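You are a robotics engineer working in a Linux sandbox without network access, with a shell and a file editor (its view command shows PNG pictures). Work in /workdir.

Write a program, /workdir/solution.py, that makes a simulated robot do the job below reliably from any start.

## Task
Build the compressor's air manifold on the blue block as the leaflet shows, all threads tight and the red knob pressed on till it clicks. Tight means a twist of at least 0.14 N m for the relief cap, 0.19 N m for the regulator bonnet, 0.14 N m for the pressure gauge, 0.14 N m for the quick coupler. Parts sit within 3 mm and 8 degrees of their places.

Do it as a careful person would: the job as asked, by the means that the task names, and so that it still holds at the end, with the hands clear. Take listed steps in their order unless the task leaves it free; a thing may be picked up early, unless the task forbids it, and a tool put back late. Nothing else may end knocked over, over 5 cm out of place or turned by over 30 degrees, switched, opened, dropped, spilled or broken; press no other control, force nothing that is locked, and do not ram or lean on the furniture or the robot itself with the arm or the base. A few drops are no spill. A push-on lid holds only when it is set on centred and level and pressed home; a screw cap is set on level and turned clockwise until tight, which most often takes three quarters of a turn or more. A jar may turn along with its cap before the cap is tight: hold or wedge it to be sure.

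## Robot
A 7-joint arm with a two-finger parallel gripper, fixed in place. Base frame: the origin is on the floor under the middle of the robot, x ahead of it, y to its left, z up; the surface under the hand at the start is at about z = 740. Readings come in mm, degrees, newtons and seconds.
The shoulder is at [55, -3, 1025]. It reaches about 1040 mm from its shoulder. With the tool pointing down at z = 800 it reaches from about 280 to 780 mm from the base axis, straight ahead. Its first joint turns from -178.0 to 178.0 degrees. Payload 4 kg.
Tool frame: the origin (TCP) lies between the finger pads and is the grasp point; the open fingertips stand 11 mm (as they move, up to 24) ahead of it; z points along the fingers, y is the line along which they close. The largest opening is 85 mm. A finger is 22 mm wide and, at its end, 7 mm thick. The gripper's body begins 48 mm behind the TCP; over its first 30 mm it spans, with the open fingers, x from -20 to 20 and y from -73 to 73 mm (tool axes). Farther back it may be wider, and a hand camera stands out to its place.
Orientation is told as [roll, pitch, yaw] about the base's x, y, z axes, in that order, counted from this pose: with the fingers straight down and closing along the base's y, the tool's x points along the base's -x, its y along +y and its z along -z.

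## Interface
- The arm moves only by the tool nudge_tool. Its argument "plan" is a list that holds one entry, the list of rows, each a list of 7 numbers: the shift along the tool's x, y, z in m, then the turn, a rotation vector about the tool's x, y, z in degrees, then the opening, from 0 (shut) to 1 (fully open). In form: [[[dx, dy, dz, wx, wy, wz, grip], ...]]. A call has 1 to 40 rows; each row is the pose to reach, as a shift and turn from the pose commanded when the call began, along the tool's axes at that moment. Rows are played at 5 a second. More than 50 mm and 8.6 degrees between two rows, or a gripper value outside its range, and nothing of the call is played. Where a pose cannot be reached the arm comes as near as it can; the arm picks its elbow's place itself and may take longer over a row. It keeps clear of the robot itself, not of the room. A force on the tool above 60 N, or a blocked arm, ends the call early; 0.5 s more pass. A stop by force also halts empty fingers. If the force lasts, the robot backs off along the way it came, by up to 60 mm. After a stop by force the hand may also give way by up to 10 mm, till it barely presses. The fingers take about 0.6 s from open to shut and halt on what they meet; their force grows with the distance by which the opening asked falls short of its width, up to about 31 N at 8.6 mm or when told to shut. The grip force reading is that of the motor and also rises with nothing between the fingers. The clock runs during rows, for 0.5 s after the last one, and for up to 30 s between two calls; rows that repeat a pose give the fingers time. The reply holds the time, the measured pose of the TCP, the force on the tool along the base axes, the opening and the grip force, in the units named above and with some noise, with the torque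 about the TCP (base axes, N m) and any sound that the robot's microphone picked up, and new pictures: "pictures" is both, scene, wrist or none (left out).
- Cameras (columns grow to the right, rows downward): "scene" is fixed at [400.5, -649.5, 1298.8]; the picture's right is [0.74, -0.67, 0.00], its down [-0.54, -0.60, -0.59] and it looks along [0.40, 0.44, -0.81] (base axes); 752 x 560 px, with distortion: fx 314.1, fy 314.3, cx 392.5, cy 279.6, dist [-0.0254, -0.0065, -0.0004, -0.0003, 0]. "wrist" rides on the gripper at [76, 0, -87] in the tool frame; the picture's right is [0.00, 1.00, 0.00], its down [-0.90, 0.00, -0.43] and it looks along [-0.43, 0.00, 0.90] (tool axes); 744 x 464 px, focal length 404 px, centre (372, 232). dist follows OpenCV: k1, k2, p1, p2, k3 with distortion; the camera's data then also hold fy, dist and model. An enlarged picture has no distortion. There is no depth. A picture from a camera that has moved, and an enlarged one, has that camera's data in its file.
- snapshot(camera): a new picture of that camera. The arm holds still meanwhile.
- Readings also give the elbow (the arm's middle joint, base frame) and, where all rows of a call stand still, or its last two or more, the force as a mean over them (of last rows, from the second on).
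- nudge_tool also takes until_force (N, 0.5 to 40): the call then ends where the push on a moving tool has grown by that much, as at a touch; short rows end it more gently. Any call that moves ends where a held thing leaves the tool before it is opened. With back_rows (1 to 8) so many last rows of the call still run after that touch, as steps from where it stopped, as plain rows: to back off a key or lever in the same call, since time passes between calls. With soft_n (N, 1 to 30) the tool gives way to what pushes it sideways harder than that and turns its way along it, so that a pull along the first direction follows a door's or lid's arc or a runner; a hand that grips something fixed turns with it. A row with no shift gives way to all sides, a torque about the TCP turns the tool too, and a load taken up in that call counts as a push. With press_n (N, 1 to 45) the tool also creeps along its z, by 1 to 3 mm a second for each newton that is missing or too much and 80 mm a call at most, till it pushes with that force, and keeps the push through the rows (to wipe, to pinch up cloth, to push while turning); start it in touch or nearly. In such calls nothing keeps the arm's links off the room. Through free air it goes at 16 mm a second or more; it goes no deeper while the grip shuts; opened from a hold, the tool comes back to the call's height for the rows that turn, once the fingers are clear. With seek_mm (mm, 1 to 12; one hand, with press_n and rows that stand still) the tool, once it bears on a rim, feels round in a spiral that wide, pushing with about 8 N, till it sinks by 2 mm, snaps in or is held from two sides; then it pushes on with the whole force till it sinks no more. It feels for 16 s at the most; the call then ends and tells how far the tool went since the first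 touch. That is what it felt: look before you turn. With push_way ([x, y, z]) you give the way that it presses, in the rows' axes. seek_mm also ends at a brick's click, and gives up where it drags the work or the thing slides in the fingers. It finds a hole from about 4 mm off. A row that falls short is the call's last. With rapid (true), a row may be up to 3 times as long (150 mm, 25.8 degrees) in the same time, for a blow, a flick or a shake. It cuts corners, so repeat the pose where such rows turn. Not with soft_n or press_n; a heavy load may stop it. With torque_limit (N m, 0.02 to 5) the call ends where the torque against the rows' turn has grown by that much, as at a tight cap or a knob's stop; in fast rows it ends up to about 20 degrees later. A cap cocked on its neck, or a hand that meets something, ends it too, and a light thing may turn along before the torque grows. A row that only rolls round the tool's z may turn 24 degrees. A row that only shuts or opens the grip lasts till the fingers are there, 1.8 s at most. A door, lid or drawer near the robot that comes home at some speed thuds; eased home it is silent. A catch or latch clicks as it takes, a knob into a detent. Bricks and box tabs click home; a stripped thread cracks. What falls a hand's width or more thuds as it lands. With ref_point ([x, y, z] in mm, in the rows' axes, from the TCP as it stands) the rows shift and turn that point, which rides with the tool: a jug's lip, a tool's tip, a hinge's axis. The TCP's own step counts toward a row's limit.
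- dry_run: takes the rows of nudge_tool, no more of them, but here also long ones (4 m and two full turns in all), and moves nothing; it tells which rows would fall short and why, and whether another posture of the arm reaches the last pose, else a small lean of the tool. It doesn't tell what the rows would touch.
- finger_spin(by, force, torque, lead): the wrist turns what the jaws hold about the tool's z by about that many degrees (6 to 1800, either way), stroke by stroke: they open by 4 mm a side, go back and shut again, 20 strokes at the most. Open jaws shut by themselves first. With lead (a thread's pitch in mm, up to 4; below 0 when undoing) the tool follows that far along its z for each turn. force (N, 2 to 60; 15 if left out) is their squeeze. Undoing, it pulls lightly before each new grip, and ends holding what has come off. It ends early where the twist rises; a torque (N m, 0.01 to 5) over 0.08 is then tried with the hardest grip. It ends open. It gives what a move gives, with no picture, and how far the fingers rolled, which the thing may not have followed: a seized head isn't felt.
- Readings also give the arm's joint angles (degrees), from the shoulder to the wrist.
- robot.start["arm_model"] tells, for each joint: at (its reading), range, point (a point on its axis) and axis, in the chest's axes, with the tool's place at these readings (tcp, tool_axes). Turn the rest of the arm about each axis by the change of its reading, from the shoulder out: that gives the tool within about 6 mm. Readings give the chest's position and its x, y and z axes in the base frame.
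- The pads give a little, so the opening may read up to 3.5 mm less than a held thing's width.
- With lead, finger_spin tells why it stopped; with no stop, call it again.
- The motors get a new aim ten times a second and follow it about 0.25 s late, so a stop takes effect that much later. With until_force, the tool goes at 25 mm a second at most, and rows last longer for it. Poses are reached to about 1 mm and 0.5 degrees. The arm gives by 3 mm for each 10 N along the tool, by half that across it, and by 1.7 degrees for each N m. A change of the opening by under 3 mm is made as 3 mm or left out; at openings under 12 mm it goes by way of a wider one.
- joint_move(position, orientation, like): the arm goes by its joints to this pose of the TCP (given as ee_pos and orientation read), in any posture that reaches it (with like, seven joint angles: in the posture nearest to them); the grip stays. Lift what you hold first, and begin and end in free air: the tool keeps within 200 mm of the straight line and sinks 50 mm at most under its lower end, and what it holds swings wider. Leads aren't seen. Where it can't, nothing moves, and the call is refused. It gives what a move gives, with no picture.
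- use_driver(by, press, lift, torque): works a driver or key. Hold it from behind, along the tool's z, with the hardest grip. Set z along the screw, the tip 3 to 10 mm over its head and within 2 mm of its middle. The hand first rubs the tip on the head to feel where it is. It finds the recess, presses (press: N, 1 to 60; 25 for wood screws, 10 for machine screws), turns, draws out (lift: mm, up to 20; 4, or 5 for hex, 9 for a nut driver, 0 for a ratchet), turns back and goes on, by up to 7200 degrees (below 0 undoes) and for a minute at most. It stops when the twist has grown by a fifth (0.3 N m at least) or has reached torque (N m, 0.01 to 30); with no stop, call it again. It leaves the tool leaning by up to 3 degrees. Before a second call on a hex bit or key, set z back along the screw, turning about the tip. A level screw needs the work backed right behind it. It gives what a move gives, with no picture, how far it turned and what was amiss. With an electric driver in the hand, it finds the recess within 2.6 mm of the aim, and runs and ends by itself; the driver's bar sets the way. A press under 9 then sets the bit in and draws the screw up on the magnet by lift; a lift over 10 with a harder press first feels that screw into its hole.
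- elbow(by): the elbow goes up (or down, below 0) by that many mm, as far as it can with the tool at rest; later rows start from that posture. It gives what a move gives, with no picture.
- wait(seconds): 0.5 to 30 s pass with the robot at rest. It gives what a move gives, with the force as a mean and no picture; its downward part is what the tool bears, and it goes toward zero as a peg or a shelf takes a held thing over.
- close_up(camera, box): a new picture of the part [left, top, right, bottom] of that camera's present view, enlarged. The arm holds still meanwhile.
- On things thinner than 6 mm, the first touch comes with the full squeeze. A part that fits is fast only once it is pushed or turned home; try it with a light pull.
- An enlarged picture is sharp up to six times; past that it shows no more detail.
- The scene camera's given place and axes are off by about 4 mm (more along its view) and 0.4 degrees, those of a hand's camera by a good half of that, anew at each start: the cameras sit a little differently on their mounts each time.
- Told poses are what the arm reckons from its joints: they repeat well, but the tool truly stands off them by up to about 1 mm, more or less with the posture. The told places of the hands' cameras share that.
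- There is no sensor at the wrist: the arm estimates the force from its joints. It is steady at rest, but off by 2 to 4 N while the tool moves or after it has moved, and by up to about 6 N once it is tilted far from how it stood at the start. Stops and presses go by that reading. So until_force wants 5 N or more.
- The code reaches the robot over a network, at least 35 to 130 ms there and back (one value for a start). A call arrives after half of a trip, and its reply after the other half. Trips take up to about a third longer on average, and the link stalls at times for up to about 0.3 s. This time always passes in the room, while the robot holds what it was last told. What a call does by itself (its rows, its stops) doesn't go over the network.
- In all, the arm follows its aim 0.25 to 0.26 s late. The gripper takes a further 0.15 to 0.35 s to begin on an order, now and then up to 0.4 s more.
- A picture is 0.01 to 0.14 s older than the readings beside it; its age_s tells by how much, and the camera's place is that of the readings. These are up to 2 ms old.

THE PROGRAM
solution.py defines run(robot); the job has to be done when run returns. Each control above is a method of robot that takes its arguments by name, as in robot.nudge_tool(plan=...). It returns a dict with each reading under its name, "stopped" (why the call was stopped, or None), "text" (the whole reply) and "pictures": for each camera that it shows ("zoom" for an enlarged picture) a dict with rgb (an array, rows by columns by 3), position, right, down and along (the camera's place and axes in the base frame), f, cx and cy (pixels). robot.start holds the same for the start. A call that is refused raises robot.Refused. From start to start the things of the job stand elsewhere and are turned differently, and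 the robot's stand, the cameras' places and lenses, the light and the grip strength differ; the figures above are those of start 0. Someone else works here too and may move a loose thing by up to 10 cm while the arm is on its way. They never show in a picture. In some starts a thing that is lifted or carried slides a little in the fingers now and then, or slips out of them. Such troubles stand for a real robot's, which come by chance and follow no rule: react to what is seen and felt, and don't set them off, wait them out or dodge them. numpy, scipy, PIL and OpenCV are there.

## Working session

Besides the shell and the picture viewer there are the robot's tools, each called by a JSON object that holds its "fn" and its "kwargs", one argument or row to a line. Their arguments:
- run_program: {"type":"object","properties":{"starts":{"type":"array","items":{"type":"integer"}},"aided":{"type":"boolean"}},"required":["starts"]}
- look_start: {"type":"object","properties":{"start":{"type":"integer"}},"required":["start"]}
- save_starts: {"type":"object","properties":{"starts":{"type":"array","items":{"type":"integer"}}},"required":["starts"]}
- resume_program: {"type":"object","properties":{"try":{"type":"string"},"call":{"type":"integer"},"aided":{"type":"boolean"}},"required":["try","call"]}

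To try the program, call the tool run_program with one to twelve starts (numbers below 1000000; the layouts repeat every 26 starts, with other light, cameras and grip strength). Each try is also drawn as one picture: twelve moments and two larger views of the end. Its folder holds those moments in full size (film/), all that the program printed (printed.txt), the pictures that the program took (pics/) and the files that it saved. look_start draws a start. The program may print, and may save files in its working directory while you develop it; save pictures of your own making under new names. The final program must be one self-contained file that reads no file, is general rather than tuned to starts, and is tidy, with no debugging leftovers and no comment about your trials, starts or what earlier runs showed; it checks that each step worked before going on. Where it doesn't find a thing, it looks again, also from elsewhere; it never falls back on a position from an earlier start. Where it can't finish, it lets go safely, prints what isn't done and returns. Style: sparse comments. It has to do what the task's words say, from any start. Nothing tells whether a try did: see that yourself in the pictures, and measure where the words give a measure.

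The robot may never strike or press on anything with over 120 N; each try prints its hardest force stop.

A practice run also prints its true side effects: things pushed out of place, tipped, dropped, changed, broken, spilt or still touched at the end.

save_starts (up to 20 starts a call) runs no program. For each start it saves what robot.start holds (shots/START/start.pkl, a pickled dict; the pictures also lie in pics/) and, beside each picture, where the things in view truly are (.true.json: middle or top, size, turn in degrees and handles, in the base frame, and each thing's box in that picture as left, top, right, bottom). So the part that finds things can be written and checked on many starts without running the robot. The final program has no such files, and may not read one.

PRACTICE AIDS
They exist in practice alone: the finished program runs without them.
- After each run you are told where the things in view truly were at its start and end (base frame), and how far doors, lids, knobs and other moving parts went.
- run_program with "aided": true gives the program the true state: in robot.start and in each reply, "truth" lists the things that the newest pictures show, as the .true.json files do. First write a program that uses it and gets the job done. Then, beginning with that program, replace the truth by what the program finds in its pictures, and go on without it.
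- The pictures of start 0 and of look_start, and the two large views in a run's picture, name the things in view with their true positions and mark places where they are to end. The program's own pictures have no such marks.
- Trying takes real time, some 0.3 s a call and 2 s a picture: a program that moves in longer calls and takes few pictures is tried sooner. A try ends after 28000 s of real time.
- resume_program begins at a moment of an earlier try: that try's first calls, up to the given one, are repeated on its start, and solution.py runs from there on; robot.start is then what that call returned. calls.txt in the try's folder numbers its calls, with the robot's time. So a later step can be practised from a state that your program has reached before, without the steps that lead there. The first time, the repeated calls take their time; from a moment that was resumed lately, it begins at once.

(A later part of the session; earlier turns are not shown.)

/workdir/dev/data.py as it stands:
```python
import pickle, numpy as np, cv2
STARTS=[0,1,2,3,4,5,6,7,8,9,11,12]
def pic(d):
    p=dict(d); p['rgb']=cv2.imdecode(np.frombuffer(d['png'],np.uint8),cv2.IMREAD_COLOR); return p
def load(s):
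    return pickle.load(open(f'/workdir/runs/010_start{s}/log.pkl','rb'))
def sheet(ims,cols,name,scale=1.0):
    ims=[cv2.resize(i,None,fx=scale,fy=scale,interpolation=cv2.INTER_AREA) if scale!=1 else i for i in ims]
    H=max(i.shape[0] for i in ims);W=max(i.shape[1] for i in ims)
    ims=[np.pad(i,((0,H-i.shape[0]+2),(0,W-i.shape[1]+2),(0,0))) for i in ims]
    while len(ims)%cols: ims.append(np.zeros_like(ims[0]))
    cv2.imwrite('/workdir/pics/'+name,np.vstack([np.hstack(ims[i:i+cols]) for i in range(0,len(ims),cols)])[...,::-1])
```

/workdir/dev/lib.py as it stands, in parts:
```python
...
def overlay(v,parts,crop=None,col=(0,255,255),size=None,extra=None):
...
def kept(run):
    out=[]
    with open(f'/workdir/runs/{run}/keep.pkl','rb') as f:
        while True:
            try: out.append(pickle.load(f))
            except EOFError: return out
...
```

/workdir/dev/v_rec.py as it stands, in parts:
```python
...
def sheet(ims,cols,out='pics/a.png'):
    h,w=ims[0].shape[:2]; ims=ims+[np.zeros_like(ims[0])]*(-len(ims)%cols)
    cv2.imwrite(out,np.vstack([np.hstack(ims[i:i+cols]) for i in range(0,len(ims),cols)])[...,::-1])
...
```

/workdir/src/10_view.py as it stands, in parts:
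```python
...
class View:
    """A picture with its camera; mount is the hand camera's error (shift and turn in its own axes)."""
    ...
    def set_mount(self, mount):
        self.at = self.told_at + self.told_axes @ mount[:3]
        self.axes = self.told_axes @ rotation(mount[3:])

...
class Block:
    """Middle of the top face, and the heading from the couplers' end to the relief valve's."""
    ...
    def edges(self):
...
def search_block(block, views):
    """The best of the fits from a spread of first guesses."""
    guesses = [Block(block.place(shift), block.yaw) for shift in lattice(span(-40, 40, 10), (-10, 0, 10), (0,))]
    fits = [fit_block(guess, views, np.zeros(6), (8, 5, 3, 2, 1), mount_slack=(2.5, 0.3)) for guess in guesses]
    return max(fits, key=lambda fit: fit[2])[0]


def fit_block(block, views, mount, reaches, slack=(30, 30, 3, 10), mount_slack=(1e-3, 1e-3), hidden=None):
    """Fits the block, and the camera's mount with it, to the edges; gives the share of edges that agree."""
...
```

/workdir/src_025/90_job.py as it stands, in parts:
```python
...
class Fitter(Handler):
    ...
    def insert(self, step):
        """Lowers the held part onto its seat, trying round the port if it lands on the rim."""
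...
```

{"fn": "run_program", "kwargs": {
  "starts": [0,1,2,3,4,5,6,7,8,9,45,96],
  "aided": true
}}

```text
start 0: the program ran to its end; ended at 702 s after 452 calls; force stops 0; side effects: none; picture: runs/026_start0/film.png
truly, at the start (base frame, mm): relief poppet middle [521.0, -45.0, 746.0], turned -92.0 degrees; small spring middle [719.0, 103.0, 776.0], turned -160.0 degrees; valve pin middle [861.0, 155.0, 755.0], turned -132.0 degrees; regulator piston middle [789.0, 153.0, 756.0], turned -33.0 degrees; large spring middle [725.0, 1.0, 780.0], turned 176.0 degrees; relief cap middle [591.0, 87.0, 753.0], turned -44.0 degrees; regulator bonnet middle [734.0, -137.0, 763.0], turned -162.0 degrees; regulator knob middle [654.0, -145.0, 752.0], turned 52.0 degrees; pressure gauge middle [596.0, -336.0, 760.0], turned 133.0 degrees; quick coupler middle [687.0, -451.0, 752.0], turned -28.0 degrees; quick coupler middle [537.0, -471.0, 752.0], turned 113.0 degrees
truly, at the end (base frame, mm): valve pin middle [880.0, 232.0, 755.0], turned -167.0 degrees; regulator piston middle [455.0, -132.0, 756.0], turned 27.0 degrees; large spring middle [725.0, 1.0, 780.0], turned 176.0 degrees; relief cap middle [605.0, -8.0, 804.0], turned -121.0 degrees; regulator bonnet middle [734.0, -137.0, 763.0], turned -162.0 degrees; regulator knob middle [654.0, -145.0, 752.0], turned 52.0 degrees; pressure gauge middle [596.0, -336.0, 760.0], turned 133.0 degrees; quick coupler middle [687.0, -451.0, 752.0], turned -28.0 degrees; quick coupler middle [537.0, -471.0, 752.0], turned 113.0 degrees
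Trouble: there is no way to take the valve pin.
Not done: valve pin, regulator piston, large spring, regulator bonnet, regulator knob, pressure gauge, quick coupler, quick coupler

start 1: the program ran to its end; ended at 1646 s after 992 calls; force stops 0; side effects: none; picture: runs/026_start1/film.png
truly, at the start (base frame, mm): relief poppet middle [335.0, -593.0, 753.0], turned 25.0 degrees; small spring middle [532.0, -473.0, 776.0], turned 136.0 degrees; valve pin middle [391.0, -547.0, 755.0], turned 103.0 degrees; regulator piston middle [259.0, -486.0, 756.0], turned -6.0 degrees; large spring middle [512.0, -523.0, 780.0], turned 136.0 degrees; relief cap middle [624.0, -336.0, 753.0], turned -179.0 degrees; regulator bonnet middle [32.0, -673.0, 763.0], turned 144.0 degrees; regulator knob middle [127.0, -758.0, 752.0], turned 13.0 degrees; pressure gauge middle [195.0, -584.0, 760.0], turned 30.0 degrees; quick coupler middle [243.0, -695.0, 753.0], turned -104.0 degrees; quick coupler middle [452.0, -609.0, 752.0], turned 1.0 degrees
truly, at the end (base frame, mm): relief cap middle [422.0, -433.0, 804.0], turned -167.0 degrees; regulator bonnet middle [375.0, -480.0, 816.0], turned -152.0 degrees; regulator knob middle [375.0, -480.0, 855.0], turned 134.0 degrees; pressure gauge middle [322.0, -534.0, 787.0], turned -4.0 degrees; quick coupler middle [279.0, -576.0, 791.0], turned 44.0 degrees; quick coupler middle [244.0, -612.0, 791.0], turned 55.0 degrees

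start 2: the program ran to its end; ended at 1671 s after 1020 calls; force stops 0; side effects: none; picture: runs/026_start2/film.png
truly, at the start (base frame, mm): relief poppet middle [738.0, 330.0, 753.0], turned 46.0 degrees; small spring middle [736.0, 205.0, 776.0], turned -176.0 degrees; valve pin middle [654.0, -90.0, 755.0], turned -160.0 degrees; regulator piston middle [458.0, 111.0, 756.0], turned -15.0 degrees; large spring middle [729.0, 94.0, 780.0], turned 178.0 degrees; relief cap middle [623.0, 280.0, 753.0], turned 115.0 degrees; regulator bonnet middle [539.0, -367.0, 763.0], turned -142.0 degrees; regulator knob middle [649.0, -417.0, 752.0], turned -148.0 degrees; pressure gauge middle [652.0, 178.0, 760.0], turned 14.0 degrees; quick coupler middle [542.0, -219.0, 752.0], turned -29.0 degrees; quick coupler middle [683.0, -16.0, 752.0], turned -151.0 degrees
truly, at the end (base frame, mm): relief cap middle [605.0, 92.0, 804.0], turned -4.0 degrees; regulator bonnet middle [605.0, 26.0, 816.0], turned 14.0 degrees; regulator knob middle [605.0, 26.0, 855.0], turned -165.0 degrees; pressure gauge middle [605.0, -50.0, 787.0], turned 29.0 degrees; quick coupler middle [605.0, -110.0, 791.0], turned -107.0 degrees; quick coupler middle [605.0, -160.0, 791.0], turned -58.0 degrees

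start 3: the program ran to its end; ended at 1565 s after 942 calls; force stops 0; side effects: none; picture: runs/026_start3/film.png
truly, at the start (base frame, mm): relief poppet middle [677.0, -259.0, 753.0], turned -143.0 degrees; small spring middle [727.0, 6.0, 776.0], turned -157.0 degrees; valve pin middle [639.0, -24.0, 755.0], turned -178.0 degrees; regulator piston middle [566.0, 104.0, 756.0], turned 72.0 degrees; large spring middle [725.0, -130.0, 780.0], turned 180.0 degrees; relief cap middle [780.0, 103.0, 753.0], turned 79.0 degrees; regulator bonnet middle [744.0, -277.0, 763.0], turned -79.0 degrees; regulator knob middle [726.0, -561.0, 752.0], turned 121.0 degrees; pressure gauge middle [617.0, -448.0, 760.0], turned 87.0 degrees; quick coupler middle [688.0, -407.0, 752.0], turned -91.0 degrees; quick coupler middle [541.0, -526.0, 752.0], turned 165.0 degrees
truly, at the end (base frame, mm): relief poppet middle [605.0, -108.0, 795.0], turned -144.0 degrees; small spring middle [694.0, -62.0, 752.0], turned -61.0 degrees; valve pin middle [639.0, -24.0, 755.0], turned -178.0 degrees; regulator piston middle [566.0, 104.0, 756.0], turned 72.0 degrees; large spring middle [725.0, -130.0, 780.0], turned 180.0 degrees; relief cap middle [780.0, 103.0, 753.0], turned 79.0 degrees; regulator bonnet middle [744.0, -277.0, 763.0], turned -79.0 degrees; regulator knob middle [726.0, -561.0, 752.0], turned 121.0 degrees; pressure gauge middle [617.0, -448.0, 760.0], turned 87.0 degrees; quick coupler middle [688.0, -407.0, 752.0], turned -91.0 degrees; quick coupler middle [541.0, -526.0, 752.0], turned 165.0 degrees
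Trouble: the relief poppet is nowhere to be seen.
Not done: relief poppet, small spring, relief cap, valve pin, regulator piston, large spring, regulator bonnet, regulator knob, pressure gauge, quick coupler, quick coupler

start 4: the program ran to its end; ended at 2216 s after 1419 calls; force stops 0; side effects: none; picture: runs/026_start4/film.png
truly, at the start (base frame, mm): relief poppet middle [794.0, 69.0, 746.0], turned 147.0 degrees; small spring middle [735.0, 118.0, 776.0], turned -170.0 degrees; valve pin middle [669.0, 207.0, 755.0], turned -64.0 degrees; regulator piston middle [489.0, 193.0, 756.0], turned 92.0 degrees; large spring middle [725.0, 23.0, 780.0], turned -160.0 degrees; relief cap middle [664.0, 10.0, 753.0], turned -14.0 degrees; regulator bonnet middle [539.0, -436.0, 763.0], turned 59.0 degrees; regulator knob middle [823.0, -460.0, 752.0], turned -83.0 degrees; pressure gauge middle [784.0, -213.0, 761.0], turned -69.0 degrees; quick coupler middle [764.0, -145.0, 753.0], turned 18.0 degrees; quick coupler middle [600.0, -474.0, 752.0], turned 131.0 degrees
truly, at the end (base frame, mm): relief cap middle [605.0, -8.0, 804.0], turned -28.0 degrees; regulator bonnet middle [605.0, -74.0, 816.0], turned 68.0 degrees; regulator knob middle [605.0, -74.0, 855.0], turned -158.0 degrees; pressure gauge middle [605.0, -150.0, 787.0], turned -62.0 degrees; quick coupler middle [605.0, -260.0, 791.0], turned -80.0 degrees; quick coupler middle [605.0, -210.0, 791.0], turned -79.0 degrees

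start 5: the program ran to its end; ended at 1521 s after 917 calls; force stops 0; side effects: none; picture: runs/026_start5/film.png
truly, at the start (base frame, mm): relief poppet middle [672.0, 432.0, 753.0], turned 82.0 degrees; small spring middle [712.0, 277.0, 776.0], turned 176.0 degrees; valve pin middle [546.0, 111.0, 755.0], turned 108.0 degrees; regulator piston middle [555.0, 237.0, 756.0], turned 27.0 degrees; large spring middle [731.0, 194.0, 780.0], turned -177.0 degrees; relief cap middle [572.0, 393.0, 753.0], turned -88.0 degrees; regulator bonnet middle [666.0, -82.0, 763.0], turned 73.0 degrees; regulator knob middle [450.0, 72.0, 752.0], turned -79.0 degrees; pressure gauge middle [740.0, 38.0, 760.0], turned -104.0 degrees; quick coupler middle [541.0, -274.0, 752.0], turned 106.0 degrees; quick coupler middle [787.0, -224.0, 752.0], turned 81.0 degrees
truly, at the end (base frame, mm): relief cap middle [605.0, 192.0, 804.0], turned -95.0 degrees; regulator bonnet middle [605.0, 126.0, 816.0], turned -79.0 degrees; regulator knob middle [605.0, 126.0, 855.0], turned -90.0 degrees; pressure gauge middle [605.0, 50.0, 787.0], turned 151.0 degrees; quick coupler middle [605.0, -10.0, 791.0], turned -47.0 degrees; quick coupler middle [605.0, -60.0, 791.0], turned 134.0 degrees

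start 6: the program ran to its end; ended at 1873 s after 1113 calls; force stops 0; side effects: none; picture: runs/026_start6/film.png
truly, at the start (base frame, mm): relief poppet middle [764.0, 220.0, 753.0], turned 75.0 degrees; small spring middle [728.0, 135.0, 776.0], turned 168.0 degrees; valve pin middle [695.0, 182.0, 755.0], turned 17.0 degrees; regulator piston middle [678.0, -60.0, 756.0], turned -140.0 degrees; large spring middle [725.0, 20.0, 780.0], turned 179.0 degrees; relief cap middle [576.0, 168.0, 753.0], turned -156.0 degrees; regulator bonnet middle [666.0, -289.0, 763.0], turned 88.0 degrees; regulator knob middle [600.0, -404.0, 752.0], turned 102.0 degrees; pressure gauge middle [659.0, 75.0, 760.0], turned -84.0 degrees; quick coupler middle [771.0, -59.0, 752.0], turned -6.0 degrees; quick coupler middle [771.0, -425.0, 752.0], turned 55.0 degrees
truly, at the end (base frame, mm): relief cap middle [605.0, 42.0, 804.0], turned -41.0 degrees; regulator bonnet middle [605.0, -24.0, 816.0], turned 33.0 degrees; regulator knob middle [605.0, -24.0, 855.0], turned 72.0 degrees; pressure gauge middle [605.0, -100.0, 787.0], turned -154.0 degrees; quick coupler middle [605.0, -210.0, 791.0], turned -66.0 degrees; quick coupler middle [605.0, -160.0, 791.0], turned -71.0 degrees

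start 7: the program ran to its end; ended at 2239 s after 1366 calls; force stops 0; side effects: none; picture: runs/026_start7/film.png
truly, at the start (base frame, mm): relief poppet middle [543.0, -116.0, 753.0], turned -132.0 degrees; small spring middle [714.0, 97.0, 776.0], turned -180.0 degrees; valve pin middle [656.0, 169.0, 755.0], turned 180.0 degrees; regulator piston middle [453.0, -110.0, 756.0], turned -16.0 degrees; large spring middle [729.0, -49.0, 780.0], turned -169.0 degrees; relief cap middle [860.0, 67.0, 753.0], turned -123.0 degrees; regulator bonnet middle [741.0, -198.0, 763.0], turned 70.0 degrees; regulator knob middle [664.0, -409.0, 752.0], turned -55.0 degrees; pressure gauge middle [711.0, -140.0, 760.0], turned 45.0 degrees; quick coupler middle [684.0, -546.0, 752.0], turned 25.0 degrees; quick coupler middle [651.0, -222.0, 752.0], turned -105.0 degrees
truly, at the end (base frame, mm): relief cap middle [605.0, -58.0, 804.0], turned -73.0 degrees; regulator bonnet middle [605.0, -124.0, 816.0], turned 3.0 degrees; regulator knob middle [605.0, -124.0, 855.0], turned -155.0 degrees; pressure gauge middle [605.0, -200.0, 787.0], turned -76.0 degrees; quick coupler middle [605.0, -260.0, 791.0], turned -71.0 degrees; quick coupler middle [605.0, -310.0, 791.0], turned 107.0 degrees

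start 8: the program ran to its end; ended at 1811 s after 1127 calls; force stops 0; side effects: none; picture: runs/026_start8/film.png
truly, at the start (base frame, mm): relief poppet middle [534.0, -128.0, 753.0], turned -85.0 degrees; small spring middle [720.0, 144.0, 776.0], turned 153.0 degrees; valve pin middle [768.0, 11.0, 755.0], turned -154.0 degrees; regulator piston middle [612.0, 252.0, 756.0], turned 51.0 degrees; large spring middle [718.0, 15.0, 780.0], turned -179.0 degrees; relief cap middle [559.0, 34.0, 753.0], turned 5.0 degrees; regulator bonnet middle [732.0, -135.0, 763.0], turned -20.0 degrees; regulator knob middle [793.0, -368.0, 752.0], turned -87.0 degrees; pressure gauge middle [692.0, -498.0, 760.0], turned 21.0 degrees; quick coupler middle [559.0, -72.0, 752.0], turned 88.0 degrees; quick coupler middle [678.0, -275.0, 752.0], turned -111.0 degrees
truly, at the end (base frame, mm): relief cap middle [605.0, -8.0, 804.0], turned -18.0 degrees; regulator bonnet middle [605.0, -74.0, 816.0], turned -46.0 degrees; regulator knob middle [605.0, -74.0, 855.0], turned -178.0 degrees; pressure gauge middle [605.0, -150.0, 787.0], turned 18.0 degrees; quick coupler middle [605.0, -210.0, 791.0], turned -129.0 degrees; quick coupler middle [605.0, -260.0, 791.0], turned -61.0 degrees

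start 9: the program ran to its end; ended at 1827 s after 1132 calls; force stops 0; side effects: none; picture: runs/026_start9/film.png
truly, at the start (base frame, mm): relief poppet middle [654.0, 40.0, 753.0], turned 167.0 degrees; small spring middle [732.0, 202.0, 776.0], turned -176.0 degrees; valve pin middle [717.0, -28.0, 755.0], turned -153.0 degrees; regulator piston middle [559.0, 204.0, 756.0], turned 108.0 degrees; large spring middle [725.0, 95.0, 780.0], turned -169.0 degrees; relief cap middle [675.0, 240.0, 753.0], turned -56.0 degrees; regulator bonnet middle [520.0, -253.0, 763.0], turned -171.0 degrees; regulator knob middle [762.0, -90.0, 752.0], turned -63.0 degrees; pressure gauge middle [659.0, -405.0, 760.0], turned 126.0 degrees; quick coupler middle [775.0, -311.0, 753.0], turned 31.0 degrees; quick coupler middle [599.0, -397.0, 752.0], turned -83.0 degrees; manifold leaflet middle [917.0, -91.0, 873.0], turned -91.0 degrees
truly, at the end (base frame, mm): relief cap middle [605.0, 92.0, 804.0], turned 10.0 degrees; regulator bonnet middle [605.0, 26.0, 816.0], turned -74.0 degrees; regulator knob middle [605.0, 26.0, 855.0], turned -66.0 degrees; pressure gauge middle [605.0, -50.0, 787.0], turned 124.0 degrees; quick coupler middle [605.0, -160.0, 791.0], turned -119.0 degrees; quick coupler middle [605.0, -110.0, 791.0], turned -27.0 degrees

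start 45: the program ran to its end; ended at 1626 s after 973 calls; force stops 0; side effects: none; picture: runs/026_start45/film.png
truly, at the start (base frame, mm): relief poppet middle [616.0, 257.0, 753.0], turned 47.0 degrees; small spring middle [737.0, 317.0, 776.0], turned 174.0 degrees; valve pin middle [686.0, 312.0, 755.0], turned 52.0 degrees; regulator piston middle [654.0, 408.0, 756.0], turned 44.0 degrees; large spring middle [723.0, 194.0, 780.0], turned -173.0 degrees; relief cap middle [545.0, 375.0, 753.0], turned -85.0 degrees; regulator bonnet middle [645.0, -194.0, 763.0], turned 21.0 degrees; regulator knob middle [446.0, -56.0, 752.0], turned -49.0 degrees; pressure gauge middle [749.0, -276.0, 760.0], turned 12.0 degrees; quick coupler middle [755.0, 85.0, 752.0], turned 62.0 degrees; quick coupler middle [720.0, 34.0, 752.0], turned 62.0 degrees
truly, at the end (base frame, mm): relief cap middle [605.0, 192.0, 804.0], turned -80.0 degrees; regulator bonnet middle [605.0, 126.0, 816.0], turned -27.0 degrees; regulator knob middle [605.0, 126.0, 855.0], turned -48.0 degrees; pressure gauge middle [605.0, 50.0, 787.0], turned -9.0 degrees; quick coupler middle [605.0, -60.0, 791.0], turned -148.0 degrees; quick coupler middle [605.0, -10.0, 791.0], turned -105.0 degrees

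start 96: the program ran to its end; ended at 1723 s after 1081 calls; force stops 0; side effects: none; picture: runs/026_start96/film.png
truly, at the start (base frame, mm): relief poppet middle [660.0, 43.0, 753.0], turned -26.0 degrees; small spring middle [736.0, 139.0, 776.0], turned 179.0 degrees; valve pin middle [682.0, -172.0, 755.0], turned 170.0 degrees; regulator piston middle [794.0, 167.0, 756.0], turned -130.0 degrees; large spring middle [725.0, -30.0, 780.0], turned -180.0 degrees; relief cap middle [472.0, 23.0, 753.0], turned 48.0 degrees; regulator bonnet middle [548.0, -96.0, 762.0], turned 44.0 degrees; regulator knob middle [558.0, -368.0, 752.0], turned 42.0 degrees; pressure gauge middle [601.0, -486.0, 760.0], turned 61.0 degrees; quick coupler middle [559.0, -169.0, 752.0], turned -14.0 degrees; quick coupler middle [748.0, -488.0, 752.0], turned -166.0 degrees
truly, at the end (base frame, mm): relief cap middle [605.0, -8.0, 804.0], turned -18.0 degrees; regulator bonnet middle [605.0, -74.0, 816.0], turned 9.0 degrees; regulator knob middle [605.0, -74.0, 855.0], turned 43.0 degrees; pressure gauge middle [605.0, -150.0, 787.0], turned 35.0 degrees; quick coupler middle [605.0, -260.0, 791.0], turned -121.0 degrees; quick coupler middle [605.0, -210.0, 791.0], turned -33.0 degrees
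```

```bash
cd /workdir; for d in runs/026_start*; do echo "-- $d drops $(grep -c DROP $d/log.txt) troubles $(grep -c TROUBLE $d/log.txt) lost $(grep -c LOST $d/log.txt) search $(grep -c SEARCH $d/log.txt)"; grep TROUBLE $d/log.txt | grep -v "stopped on its way" | cut -c1-90 | head -9; done; echo; grep -E "pin|piston|TROUBLE|drag" runs/026_start0/log.txt | cut -c1-170 | head -40
```

```text
-- runs/026_start0 drops 4 troubles 11 lost 0 search 4
 647.8 #418 TROUBLE there is no way to take the valve pin
 656.9 #424 TROUBLE there is no way to take the valve pin
 663.9 #429 TROUBLE there is no way to take the valve pin
 670.9 #434 TROUBLE there is no way to take the valve pin
 678.0 #439 TROUBLE there is no way to take the valve pin
 684.9 #444 TROUBLE there is no way to take the valve pin
 692.0 #449 TROUBLE there is no way to take the valve pin
-- runs/026_start1 drops 5 troubles 5 lost 0 search 5
-- runs/026_start2 drops 5 troubles 6 lost 1 search 4
 166.4 #93 TROUBLE the relief poppet is not where it was
-- runs/026_start3 drops 1 troubles 9 lost 3 search 33
 123.3 #78 TROUBLE the relief poppet does not sit on its port
 342.0 #218 TROUBLE the relief poppet is nowhere to be seen
 577.2 #358 TROUBLE the relief poppet is nowhere to be seen
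 805.8 #496 TROUBLE the relief poppet is nowhere to be seen
1015.1 #627 TROUBLE the relief poppet is nowhere to be seen
1250.0 #771 TROUBLE the relief poppet is nowhere to be seen
1275.6 #786 TROUBLE no clear way for the arm
1554.7 #938 TROUBLE the relief poppet is nowhere to be seen
-- runs/026_start4 drops 9 troubles 9 lost 0 search 8
-- runs/026_start45 drops 3 troubles 4 lost 1 search 3
 185.4 #113 TROUBLE the small spring is not where it was
-- runs/026_start5 drops 5 troubles 5 lost 0 search 5
-- runs/026_start6 drops 6 troubles 7 lost 1 search 6
1641.1 #981 TROUBLE the quick coupler is not where it was
-- runs/026_start7 drops 7 troubles 12 lost 9 search 14
 637.1 #402 TROUBLE the large spring is not where it was
1364.6 #868 TROUBLE the pressure gauge is nowhere to be seen
1445.3 #914 TROUBLE the pressure gauge is nowhere to be seen
1884.5 #1178 TROUBLE there is no room to fit the quick coupler
-- runs/026_start8 drops 5 troubles 6 lost 0 search 6
-- runs/026_start9 drops 8 troubles 8 lost 0 search 8
-- runs/026_start96 drops 5 troubles 5 lost 0 search 4

 130.8 #73 TROUBLE the arm was stopped on its way
 289.6 #191 TROUBLE the arm was stopped on its way
 367.2 #255 TROUBLE the arm was stopped on its way
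 517.4 #335 ===== valve pin
 523.9 #339   recognise valve pin 2.01 0.95
 523.9 #340 inspect valve pin tb [ 0.5  0.7 -1.4] tilt 0/0 moved [ 0.7 -0.5  0. ]
 543.6 #354 pick valve pin cost 2.69 lean 30 slant 30 w 16.9 gap 16.7 grip 30.7 J [ 25.  66.  24.  49.  -9.  41. -29.]
 548.6 #357 DROP valve pin [ 286. -257.  118.] gap 0.0
 548.6 #357 TROUBLE the arm was stopped on its way
 551.5 #359 ===== valve pin
 562.2 #365   STOCK gone [] new [('valve pin', 'tb [ 2.2 -0.  -1.4] tilt 180/180')] missing []
 562.2 #365 SEARCH valve pin []
 568.3 #368   recognise valve pin 1.73 0.93
 568.3 #369 inspect valve pin tb [ 0.9  1.4 -1.4] tilt 180/180 moved [ 1.2 -1.4  0. ]
 591.7 #382 drag {'way': array([28.28, 28.28,  0.  ]), 'width': np.float64(16.9003297766711), 'gap': 16.7, 'went': array([28.4, 28.1,  0.6])}
 601.0 #388   recognise valve pin 1.74 0.97
 601.0 #389 inspect valve pin tb [ 1.2 -0.6 -1.4] tilt 180/180 moved [-0.7  2.8 -0. ]
 608.8 #392   recognise regulator piston 1.9 0.94
 608.8 #393 inspect regulator piston tb [ 1.6 -0.7 -0.9] tilt 0/0 moved [-0.2  0.3 -0. ]
 625.5 #404 pick regulator piston cost 2.14 lean 15 slant 15 w 36.1 gap 35.3 grip 30.9 J [  8.  64. -14.  50.  20.  54. -24.]
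 647.8 #417   recognise valve pin 1.71 0.94
 647.8 #418 inspect valve pin tb [ 0.7  0.4 -1.4] tilt 180/180 moved [ 0.5 -1.  -0. ]
 647.8 #418 TROUBLE there is no way to take the valve pin
 653.6 #420 ===== valve pin
 656.9 #423   recognise valve pin 1.72 0.95
 656.9 #424 inspect valve pin tb [ 0.5  0.6 -1.4] tilt 180/180 moved [ 0.2 -0.1  0. ]
 656.9 #424 TROUBLE there is no way to take the valve pin
 662.3 #426 ===== valve pin
 663.9 #428   recognise valve pin 1.7 0.94
 663.9 #429 inspect valve pin tb [ 0.4  0.7 -1.4] tilt 180/180 moved [ 0.1 -0.2 -0. ]
 663.9 #429 TROUBLE there is no way to take the valve pin
 669.3 #431 ===== valve pin
 670.9 #433   recognise valve pin 1.72 0.94
 670.9 #434 inspect valve pin tb [ 0.6  0.2 -1.4] tilt 180/180 moved [-0.2  0.5  0. ]
 670.9 #434 TROUBLE there is no way to take the valve pin
 676.4 #436 ===== valve pin
 678.0 #438   recognise valve pin 1.73 0.94
 678.0 #439 inspect valve pin tb [ 0.3  0.5 -1.4] tilt 180/180 moved [ 0.3 -0.3 -0. ]
 678.0 #439 TROUBLE there is no way to take the valve pin
 683.3 #441 ===== valve pin
```

```bash
cd /workdir && sed -n 1,70p runs/026_start3/log.txt | cut -c1-190
```

```text
  20.6 #18    ! nudge_tool  out of reach, approached as far as the arm can: row 5 (row 5: joint 4 at its end (1 is at the shoulder); short by 10.0 mm and 0.0 degrees)
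  36.9 #27 block {'agree': np.float64(0.6610333172380493)}
  36.9 #27 survey [ 602.61 -229.78  777.99] 89.97 [ 0.55  1.13  3.34  0.38 -0.02  0.01] 11 leaflet True
  36.9 #27 ===== relief poppet
  68.3 #29   recognise relief poppet 1.85 0.82
  68.3 #30 inspect relief poppet tb [-1.6 -2.9 -2. ] tilt 0/0 moved [ 4.1 -0.1 -0. ]
  75.2 #35   hover share 0.85 agree 0.82 [-2.23  0.43  0.  ] tb [ 0.6 -3.3 -2. ] tilt 0/0
  85.6 #43 pick relief poppet cost 1.72 lean 0 slant 0 w 12.2 gap 12.8 grip 25.9 J [-32.  66. -30.  48.  29.  72. -20.]
  90.7 #48   sight [ 1.17 -0.46 -0.  ] 0.53
  90.7 #49   held  [-0.   -0.29 -0.48] tip 10.67 [0.7  0.93] tb [ 2.3 -1.1 -2.1] tilt 5/0 gap 12.8
 100.0 #56 insert relief poppet shift [0. 0.] off [-0.54  0.24  9.3 ] foot 9.3 [3.1 1.8 3.7]
 101.1 #58   held  [-0.   -0.3  -0.32] tip 10.86 [0.7  0.84] tb [ 1.4 -1.3 -1.7] tilt 5/0 gap 12.4
 109.5 #65 insert relief poppet shift [1.1 0. ] off [1.7 0.3 9.4] foot 9.4 [0.2 2.6 5.5]
 110.6 #67   held  [-0.   -0.18 -0.82] tip 10.62 [0.87 1.  ] tb [ 0.9 -1.8 -1.7] tilt 5/0 gap 12.4
 120.4 #75 insert relief poppet shift [-1.1  0. ] off [-0.91 -0.85 -0.4 ] foot -0.4 [ 2.7 -0.5  4.2]
 123.3 #78 on_port relief poppet [0.83 0.45 0.59 2.53 0.41 0.59 6.03 0.51 0.67 8.63 0.47 0.66] [([782.0, 808.0], 0)]
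 123.3 #78 TROUBLE the relief poppet does not sit on its port
 130.7 #84 on_port relief poppet [1.11 0.62 0.76 2.31 0.66 0.83 4.28 0.37 0.59 7.06 0.39 0.57] [([782.0, 808.0], 0)]
 130.7 #84 ===== relief poppet
 134.0 #87 on_port relief poppet [1.01 0.78 0.97 2.88 0.69 0.86 5.09 0.62 0.81 7.56 0.57 0.75] [([782.0, 808.0], 0)]
 134.0 #87 ===== small spring
 137.7 #90   recognise small spring 1.32 0.87
 141.2 #92   recognise small spring 1.26 0.73
 141.2 #93 inspect small spring tb [ 0.5 -4.9 -2. ] tilt 0/0 moved [ 2.3  2.  -0. ]
 151.3 #99   hover share 0.56 agree 0.8 [-0.49 -0.47  0.  ] tb [ 1.  -4.5 -2. ] tilt 0/0
 161.9 #107 pick small spring cost 4.45 lean 0 slant 0 w 12.2 gap 12.8 grip 25.8 J [ -8.  64. -28.  46.  26.  74.  58.]
 164.8 #109    ! nudge_tool  heard: thud
 166.8 #110 DROP small spring [182. -61.  61.] gap 0.0
 166.8 #110 TROUBLE the arm was stopped on its way
 174.9 #116 on_port relief poppet [0.02 0.83 0.9  2.91 0.66 0.88 6.66 0.91 1.37 7.25 0.9  1.35] [([782.0, 808.0], 0)]
 177.5 #118 on_port relief poppet [1.27 0.38 0.69 2.76 0.38 0.7  5.71 0.32 0.56 7.97 0.29 0.48] [([782.0, 808.0], 0)]
 177.5 #118 ===== relief poppet
 181.5 #121   recognise relief poppet 0.99 0.79
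 184.0 #123   recognise relief poppet 0.68 0.53
 184.0 #124   STOCK gone [] new [('small spring', 'tb [ 3.7  0.8 -2. ] tilt 180/0')] missing ['relief poppet']
 184.0 #124 inspect relief poppet LOST
 189.4 #128   STOCK gone [] new [] missing ['relief poppet']
 216.9 #145   STOCK gone [] new [] missing ['relief poppet']
 216.9 #145 SEARCH relief poppet ['relief poppet']
 224.9 #149   STOCK gone ['small spring'] new [('small spring', 'tb [ 0.2 -3.8 -2. ] tilt 180/0')] missing ['relief poppet']
 256.5 #167   STOCK gone [] new [] missing ['relief poppet']
 256.5 #167 SEARCH relief poppet ['relief poppet']
 264.1 #171   STOCK gone [] new [] missing ['relief poppet']
 294.5 #189   STOCK gone [] new [] missing ['relief poppet']
 294.5 #189 SEARCH relief poppet ['relief poppet']
 302.8 #194   STOCK gone [] new [] missing ['relief poppet']
 336.7 #215   STOCK gone [] new [('relief poppet', 'tb [2.  5.3 4. ] tilt 0/0')] missing []
 336.7 #215 SEARCH relief poppet []
 342.0 #217   recognise relief poppet 0.48 0.31
 342.0 #218   STOCK gone [] new [] missing ['relief poppet']
 342.0 #218 inspect relief poppet LOST
 342.0 #218 TROUBLE the relief poppet is nowhere to be seen
 344.9 #220 ===== relief poppet
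 350.4 #224   STOCK gone [] new [] missing ['relief poppet']
 375.4 #241   STOCK gone [] new [] missing ['relief poppet']
 375.4 #241 SEARCH relief poppet ['relief poppet']
 384.8 #246   STOCK gone [] new [] missing ['relief poppet']
 413.5 #266   STOCK gone ['valve pin'] new [('valve pin', 'tb [-1.1 -4.1 -2.5] tilt 0/0')] missing ['relief poppet']
 413.5 #266 SEARCH relief poppet ['relief poppet']
 423.2 #270   STOCK gone [] new [] missing ['relief poppet']
 457.6 #289   STOCK gone [] new [] missing ['relief poppet']
 457.6 #289 SEARCH relief poppet ['relief poppet']
 468.3 #294   STOCK gone ['valve pin'] new [('valve pin', 'tb [ 2.5  1.1 -2.5] tilt 0/0')] missing ['relief poppet']
 495.5 #311   STOCK gone ['valve pin'] new [('valve pin', 'tb [ 0.  -3.8 -2.5] tilt 0/0')] missing ['relief poppet']
 495.5 #311 SEARCH relief poppet ['relief poppet']
 505.9 #315   STOCK gone [] new [] missing ['relief poppet']
 540.6 #334   STOCK gone [] new [] missing ['relief poppet']
 540.6 #334 SEARCH relief poppet ['relief poppet']
 551.4 #339   STOCK gone [] new [] missing ['relief poppet']
 577.2 #358   STOCK gone [] new [] missing ['relief poppet']
```

```bash
cd /workdir && grep -h -A1 "block {" runs/02[356]*/log.txt | grep -v "^--" | paste - - | sed -E 's/.*float64\((0\....).*survey/\1/' | sort | head -14; grep -n "close_up" runs/026_start3/calls.txt | head -5; ls runs/026_start3/pics | head -40; sed -n 1,30p runs/026_start3/calls.txt | cut -c1-150
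```

```text
0.618 [ 602.94 -132.96  777.07] 90.01 [ 0.79  0.77 -3.15  0.27 -0.21 -0.02] 11 leaflet True
0.619 [ 604.78 -131.51  777.26] 89.92 [ 0.29 -0.55 -1.77  0.16  0.25  0.04] 11 leaflet True
0.629 [604.81 -32.97 776.69] 90.03 [ 0.79  0.32 -0.81 -0.25 -0.06  0.15] 11 leaflet True
0.661 [ 602.61 -229.78  777.99] 89.97 [ 0.55  1.13  3.34  0.38 -0.02  0.01] 11 leaflet True
0.668 [ 604.24 -182.82  776.19] 90.09 [ 0.1  -0.75 -0.21  0.12 -0.19  0.05] 11 leaflet True
0.718 [605.56  68.78 777.5 ] 90.03 [ 0.02 -0.56  1.22 -0.15  0.07  0.16] 11 leaflet True
0.738 [ 604.37 -183.08  776.67] 90.11 [ 2.24 -2.9  -3.82 -0.24  0.09  0.21] 11 leaflet True
0.740 [ 605.06 -131.44  777.03] 89.99 [-0.28 -1.66 -1.43 -0.11  0.14 -0.11] 11 leaflet True
0.741 [ 604.76 -131.99  776.91] 89.93 [-1.44  1.87  2.98  0.08  0.24 -0.33] 11 leaflet True
0.743 [ 605.12 -131.41  777.39] 89.97 [-0.25 -1.41 -1.73 -0.07  0.14 -0.08] 11 leaflet True
0.746 [603.6  -82.09 777.02] 90.02 [ 0.1  -0.22  3.28  0.39 -0.08  0.01] 11 leaflet True
0.767 [605.4  -34.38 776.95] 89.85 [-1.74 -2.15  1.84 -0.15  0.02 -0.04] 11 leaflet True
0.768 [ 606.21 -131.82  777.61] 90.02 [-1.25 -0.77  1.23 -0.3   0.15  0.08] 10 leaflet True
0.787 [ 603.87 -131.69  776.91] 90.07 [ 2.27  0.92  1.88 -0.23  0.02  0.05] 11 leaflet True
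21:21 27.7 s close_up
23:23 30.9 s close_up
25:25 34.5 s close_up
27:27 37.0 s close_up
29:29 68.3 s close_up
000_scene.json
000_scene.png
000_wrist.json
000_wrist.png
001_wrist.json
001_wrist.png
006_wrist.json
006_wrist.png
008_wrist.json
008_wrist.png
011_wrist.json
011_wrist.png
013_wrist.json
013_wrist.png
015_wrist.json
015_wrist.png
018_wrist.json
018_wrist.png
020_wrist.json
020_wrist.png
022_wrist.json
022_wrist.png
025_zoom.json
025_zoom.png
027_zoom.json
027_zoom.png
030_zoom.json
030_zoom.png
032_zoom.json
032_zoom.png
035_zoom.json
035_zoom.png
036_wrist.json
036_wrist.png
042_zoom.json
042_zoom.png
058_zoom.json
058_zoom.png
059_zoom.json
059_zoom.png
1 0.1 s snapshot
2 1.0 s nudge_tool
3 5.6 s nudge_tool
4 7.4 s nudge_tool
5 7.4 s snapshot
6 9.2 s nudge_tool
7 9.2 s snapshot
8 11.0 s nudge_tool
9 11.0 s snapshot
10 12.8 s nudge_tool
11 12.9 s snapshot
12 14.6 s nudge_tool
13 14.7 s snapshot
14 16.6 s nudge_tool
15 16.7 s snapshot
16 18.4 s nudge_tool
17 18.5 s snapshot
18 20.6 s nudge_tool
19 20.6 s snapshot
20 27.6 s nudge_tool
21 27.7 s close_up
22 30.8 s nudge_tool
23 30.9 s close_up
24 34.4 s nudge_tool
25 34.5 s close_up
26 36.9 s nudge_tool
27 37.0 s close_up
28 68.3 s nudge_tool
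29 68.3 s close_up
30 68.5 s snapshot
```

```bash
cd /workdir && cat runs/026_start3/pics/025_zoom.json; echo; ls runs/026_start3/pics | sed -n 1,60p | grep png | tr '\n' ' '; cat > dev/cal.py <<'EOF'
import sys,json,glob,os; sys.path.insert(0,'/workdir/dev')
from lib import *
def load_view(f,gap=85):
    d=json.load(open(f)); d['rgb']=cv2.imread(f[:-5]+'.png')[...,::-1]
    return View(d,np.zeros(6),gap)
def survey_views(run):
    fs=sorted(f for f in glob.glob(f'/workdir/runs/{run}/pics/*.json') if 'true' not in f and 'scene' not in f)
    z=[i for i,f in enumerate(fs) if 'zoom' in f][:4]
    return [load_view(f) for f in fs[z[0]-8:z[0]]],[load_view(fs[i]) for i in z]
EOF
python3 - <<'EOF'
import json
print(json.load(open('/workdir/runs/026_start3/pics/006_wrist.json')).keys())
EOF
```

```text
{"position": [612.4, -227.6, 1040.8], "right": [0.9853, -0.1704, 0.0035], "down": [-0.1649, -0.9479, 0.2726], "along": [-0.0431, -0.2692, -0.9621], "f": 833.1, "cx": 372.0, "cy": 239.2, "age_s": 0.027}
000_scene.png 000_wrist.png 001_wrist.png 006_wrist.png 008_wrist.png 011_wrist.png 013_wrist.png 015_wrist.png 018_wrist.png 020_wrist.png 022_wrist.png 025_zoom.png 027_zoom.png 030_zoom.png 032_zoom.png 035_zoom.png 036_wrist.png 042_zoom.png 058_zoom.png 059_zoom.png 070_zoom.png 080_zoom.png 093_zoom.png 100_zoom.png 104_zoom.png 107_zoom.png 110_zoom.png 111_wrist.png 118_zoom.png 137_zoom.png dict_keys(['position', 'right', 'down', 'along', 'f', 'cx', 'cy', 'age_s'])
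```

```bash
cd /workdir && cat > dev/t_cal.py <<'EOF'
import sys; sys.path.insert(0,'/workdir/dev')
from cal import *
run=sys.argv[1]
V,C=survey_views(run); k=[x for x in kept(run) if x['tag']=='survey'][0]; S=k['state']
b=Block(*S['block']); m=S['mount']
def show(b,m):
    ims=[]
    for v in C:
        v.set_mount(m); ims.append(overlay(v,[],extra=b.edges()[0]))
    sheet(ims,2,'a.png')
show(b,m)
b0=search_block(b,V); print('search',b0.centre,b0.yaw)
b1,m1,a=fit_block(b0,V+C,np.zeros(6),(5,4,3,2,1.5,1,.7,.5),mount_slack=(2.5,.3)); print(b1.centre,m1.round(2),a)
b1,m1,a=fit_block(Block([604.5,-232.5,776.5],90),V+C,np.zeros(6),(5,4,3,2,1.5,1,.7,.5),mount_slack=(2.5,.3)); print(b1.centre,m1.round(2),a)
b1,m1,a=fit_block(Block([604.5,-232.5,776.5],90),V+C,np.zeros(6),(10,7,5,4,3,2,1.5,1,.7,.5),mount_slack=(2.5,.3)); print(b1.centre,m1.round(2),a)
EOF
python3 dev/t_cal.py 026_start3
```

```text
search [ 601.55655961 -228.41263044  780.39181887] 89.99779806181184
[ 604.00302289 -231.09594671  777.630146  ] [1.6  0.09 3.74 0.44 0.01 0.01] 0.6545806139714769
[ 605.14175227 -231.78096637  777.11638112] [ 2.79 -1.44  4.24  0.38 -0.04  0.02] 0.7651753325272068
[ 605.14084496 -231.78308373  777.11320446] [ 2.79 -1.43  4.24  0.38 -0.04  0.02] 0.7659008464328899
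```

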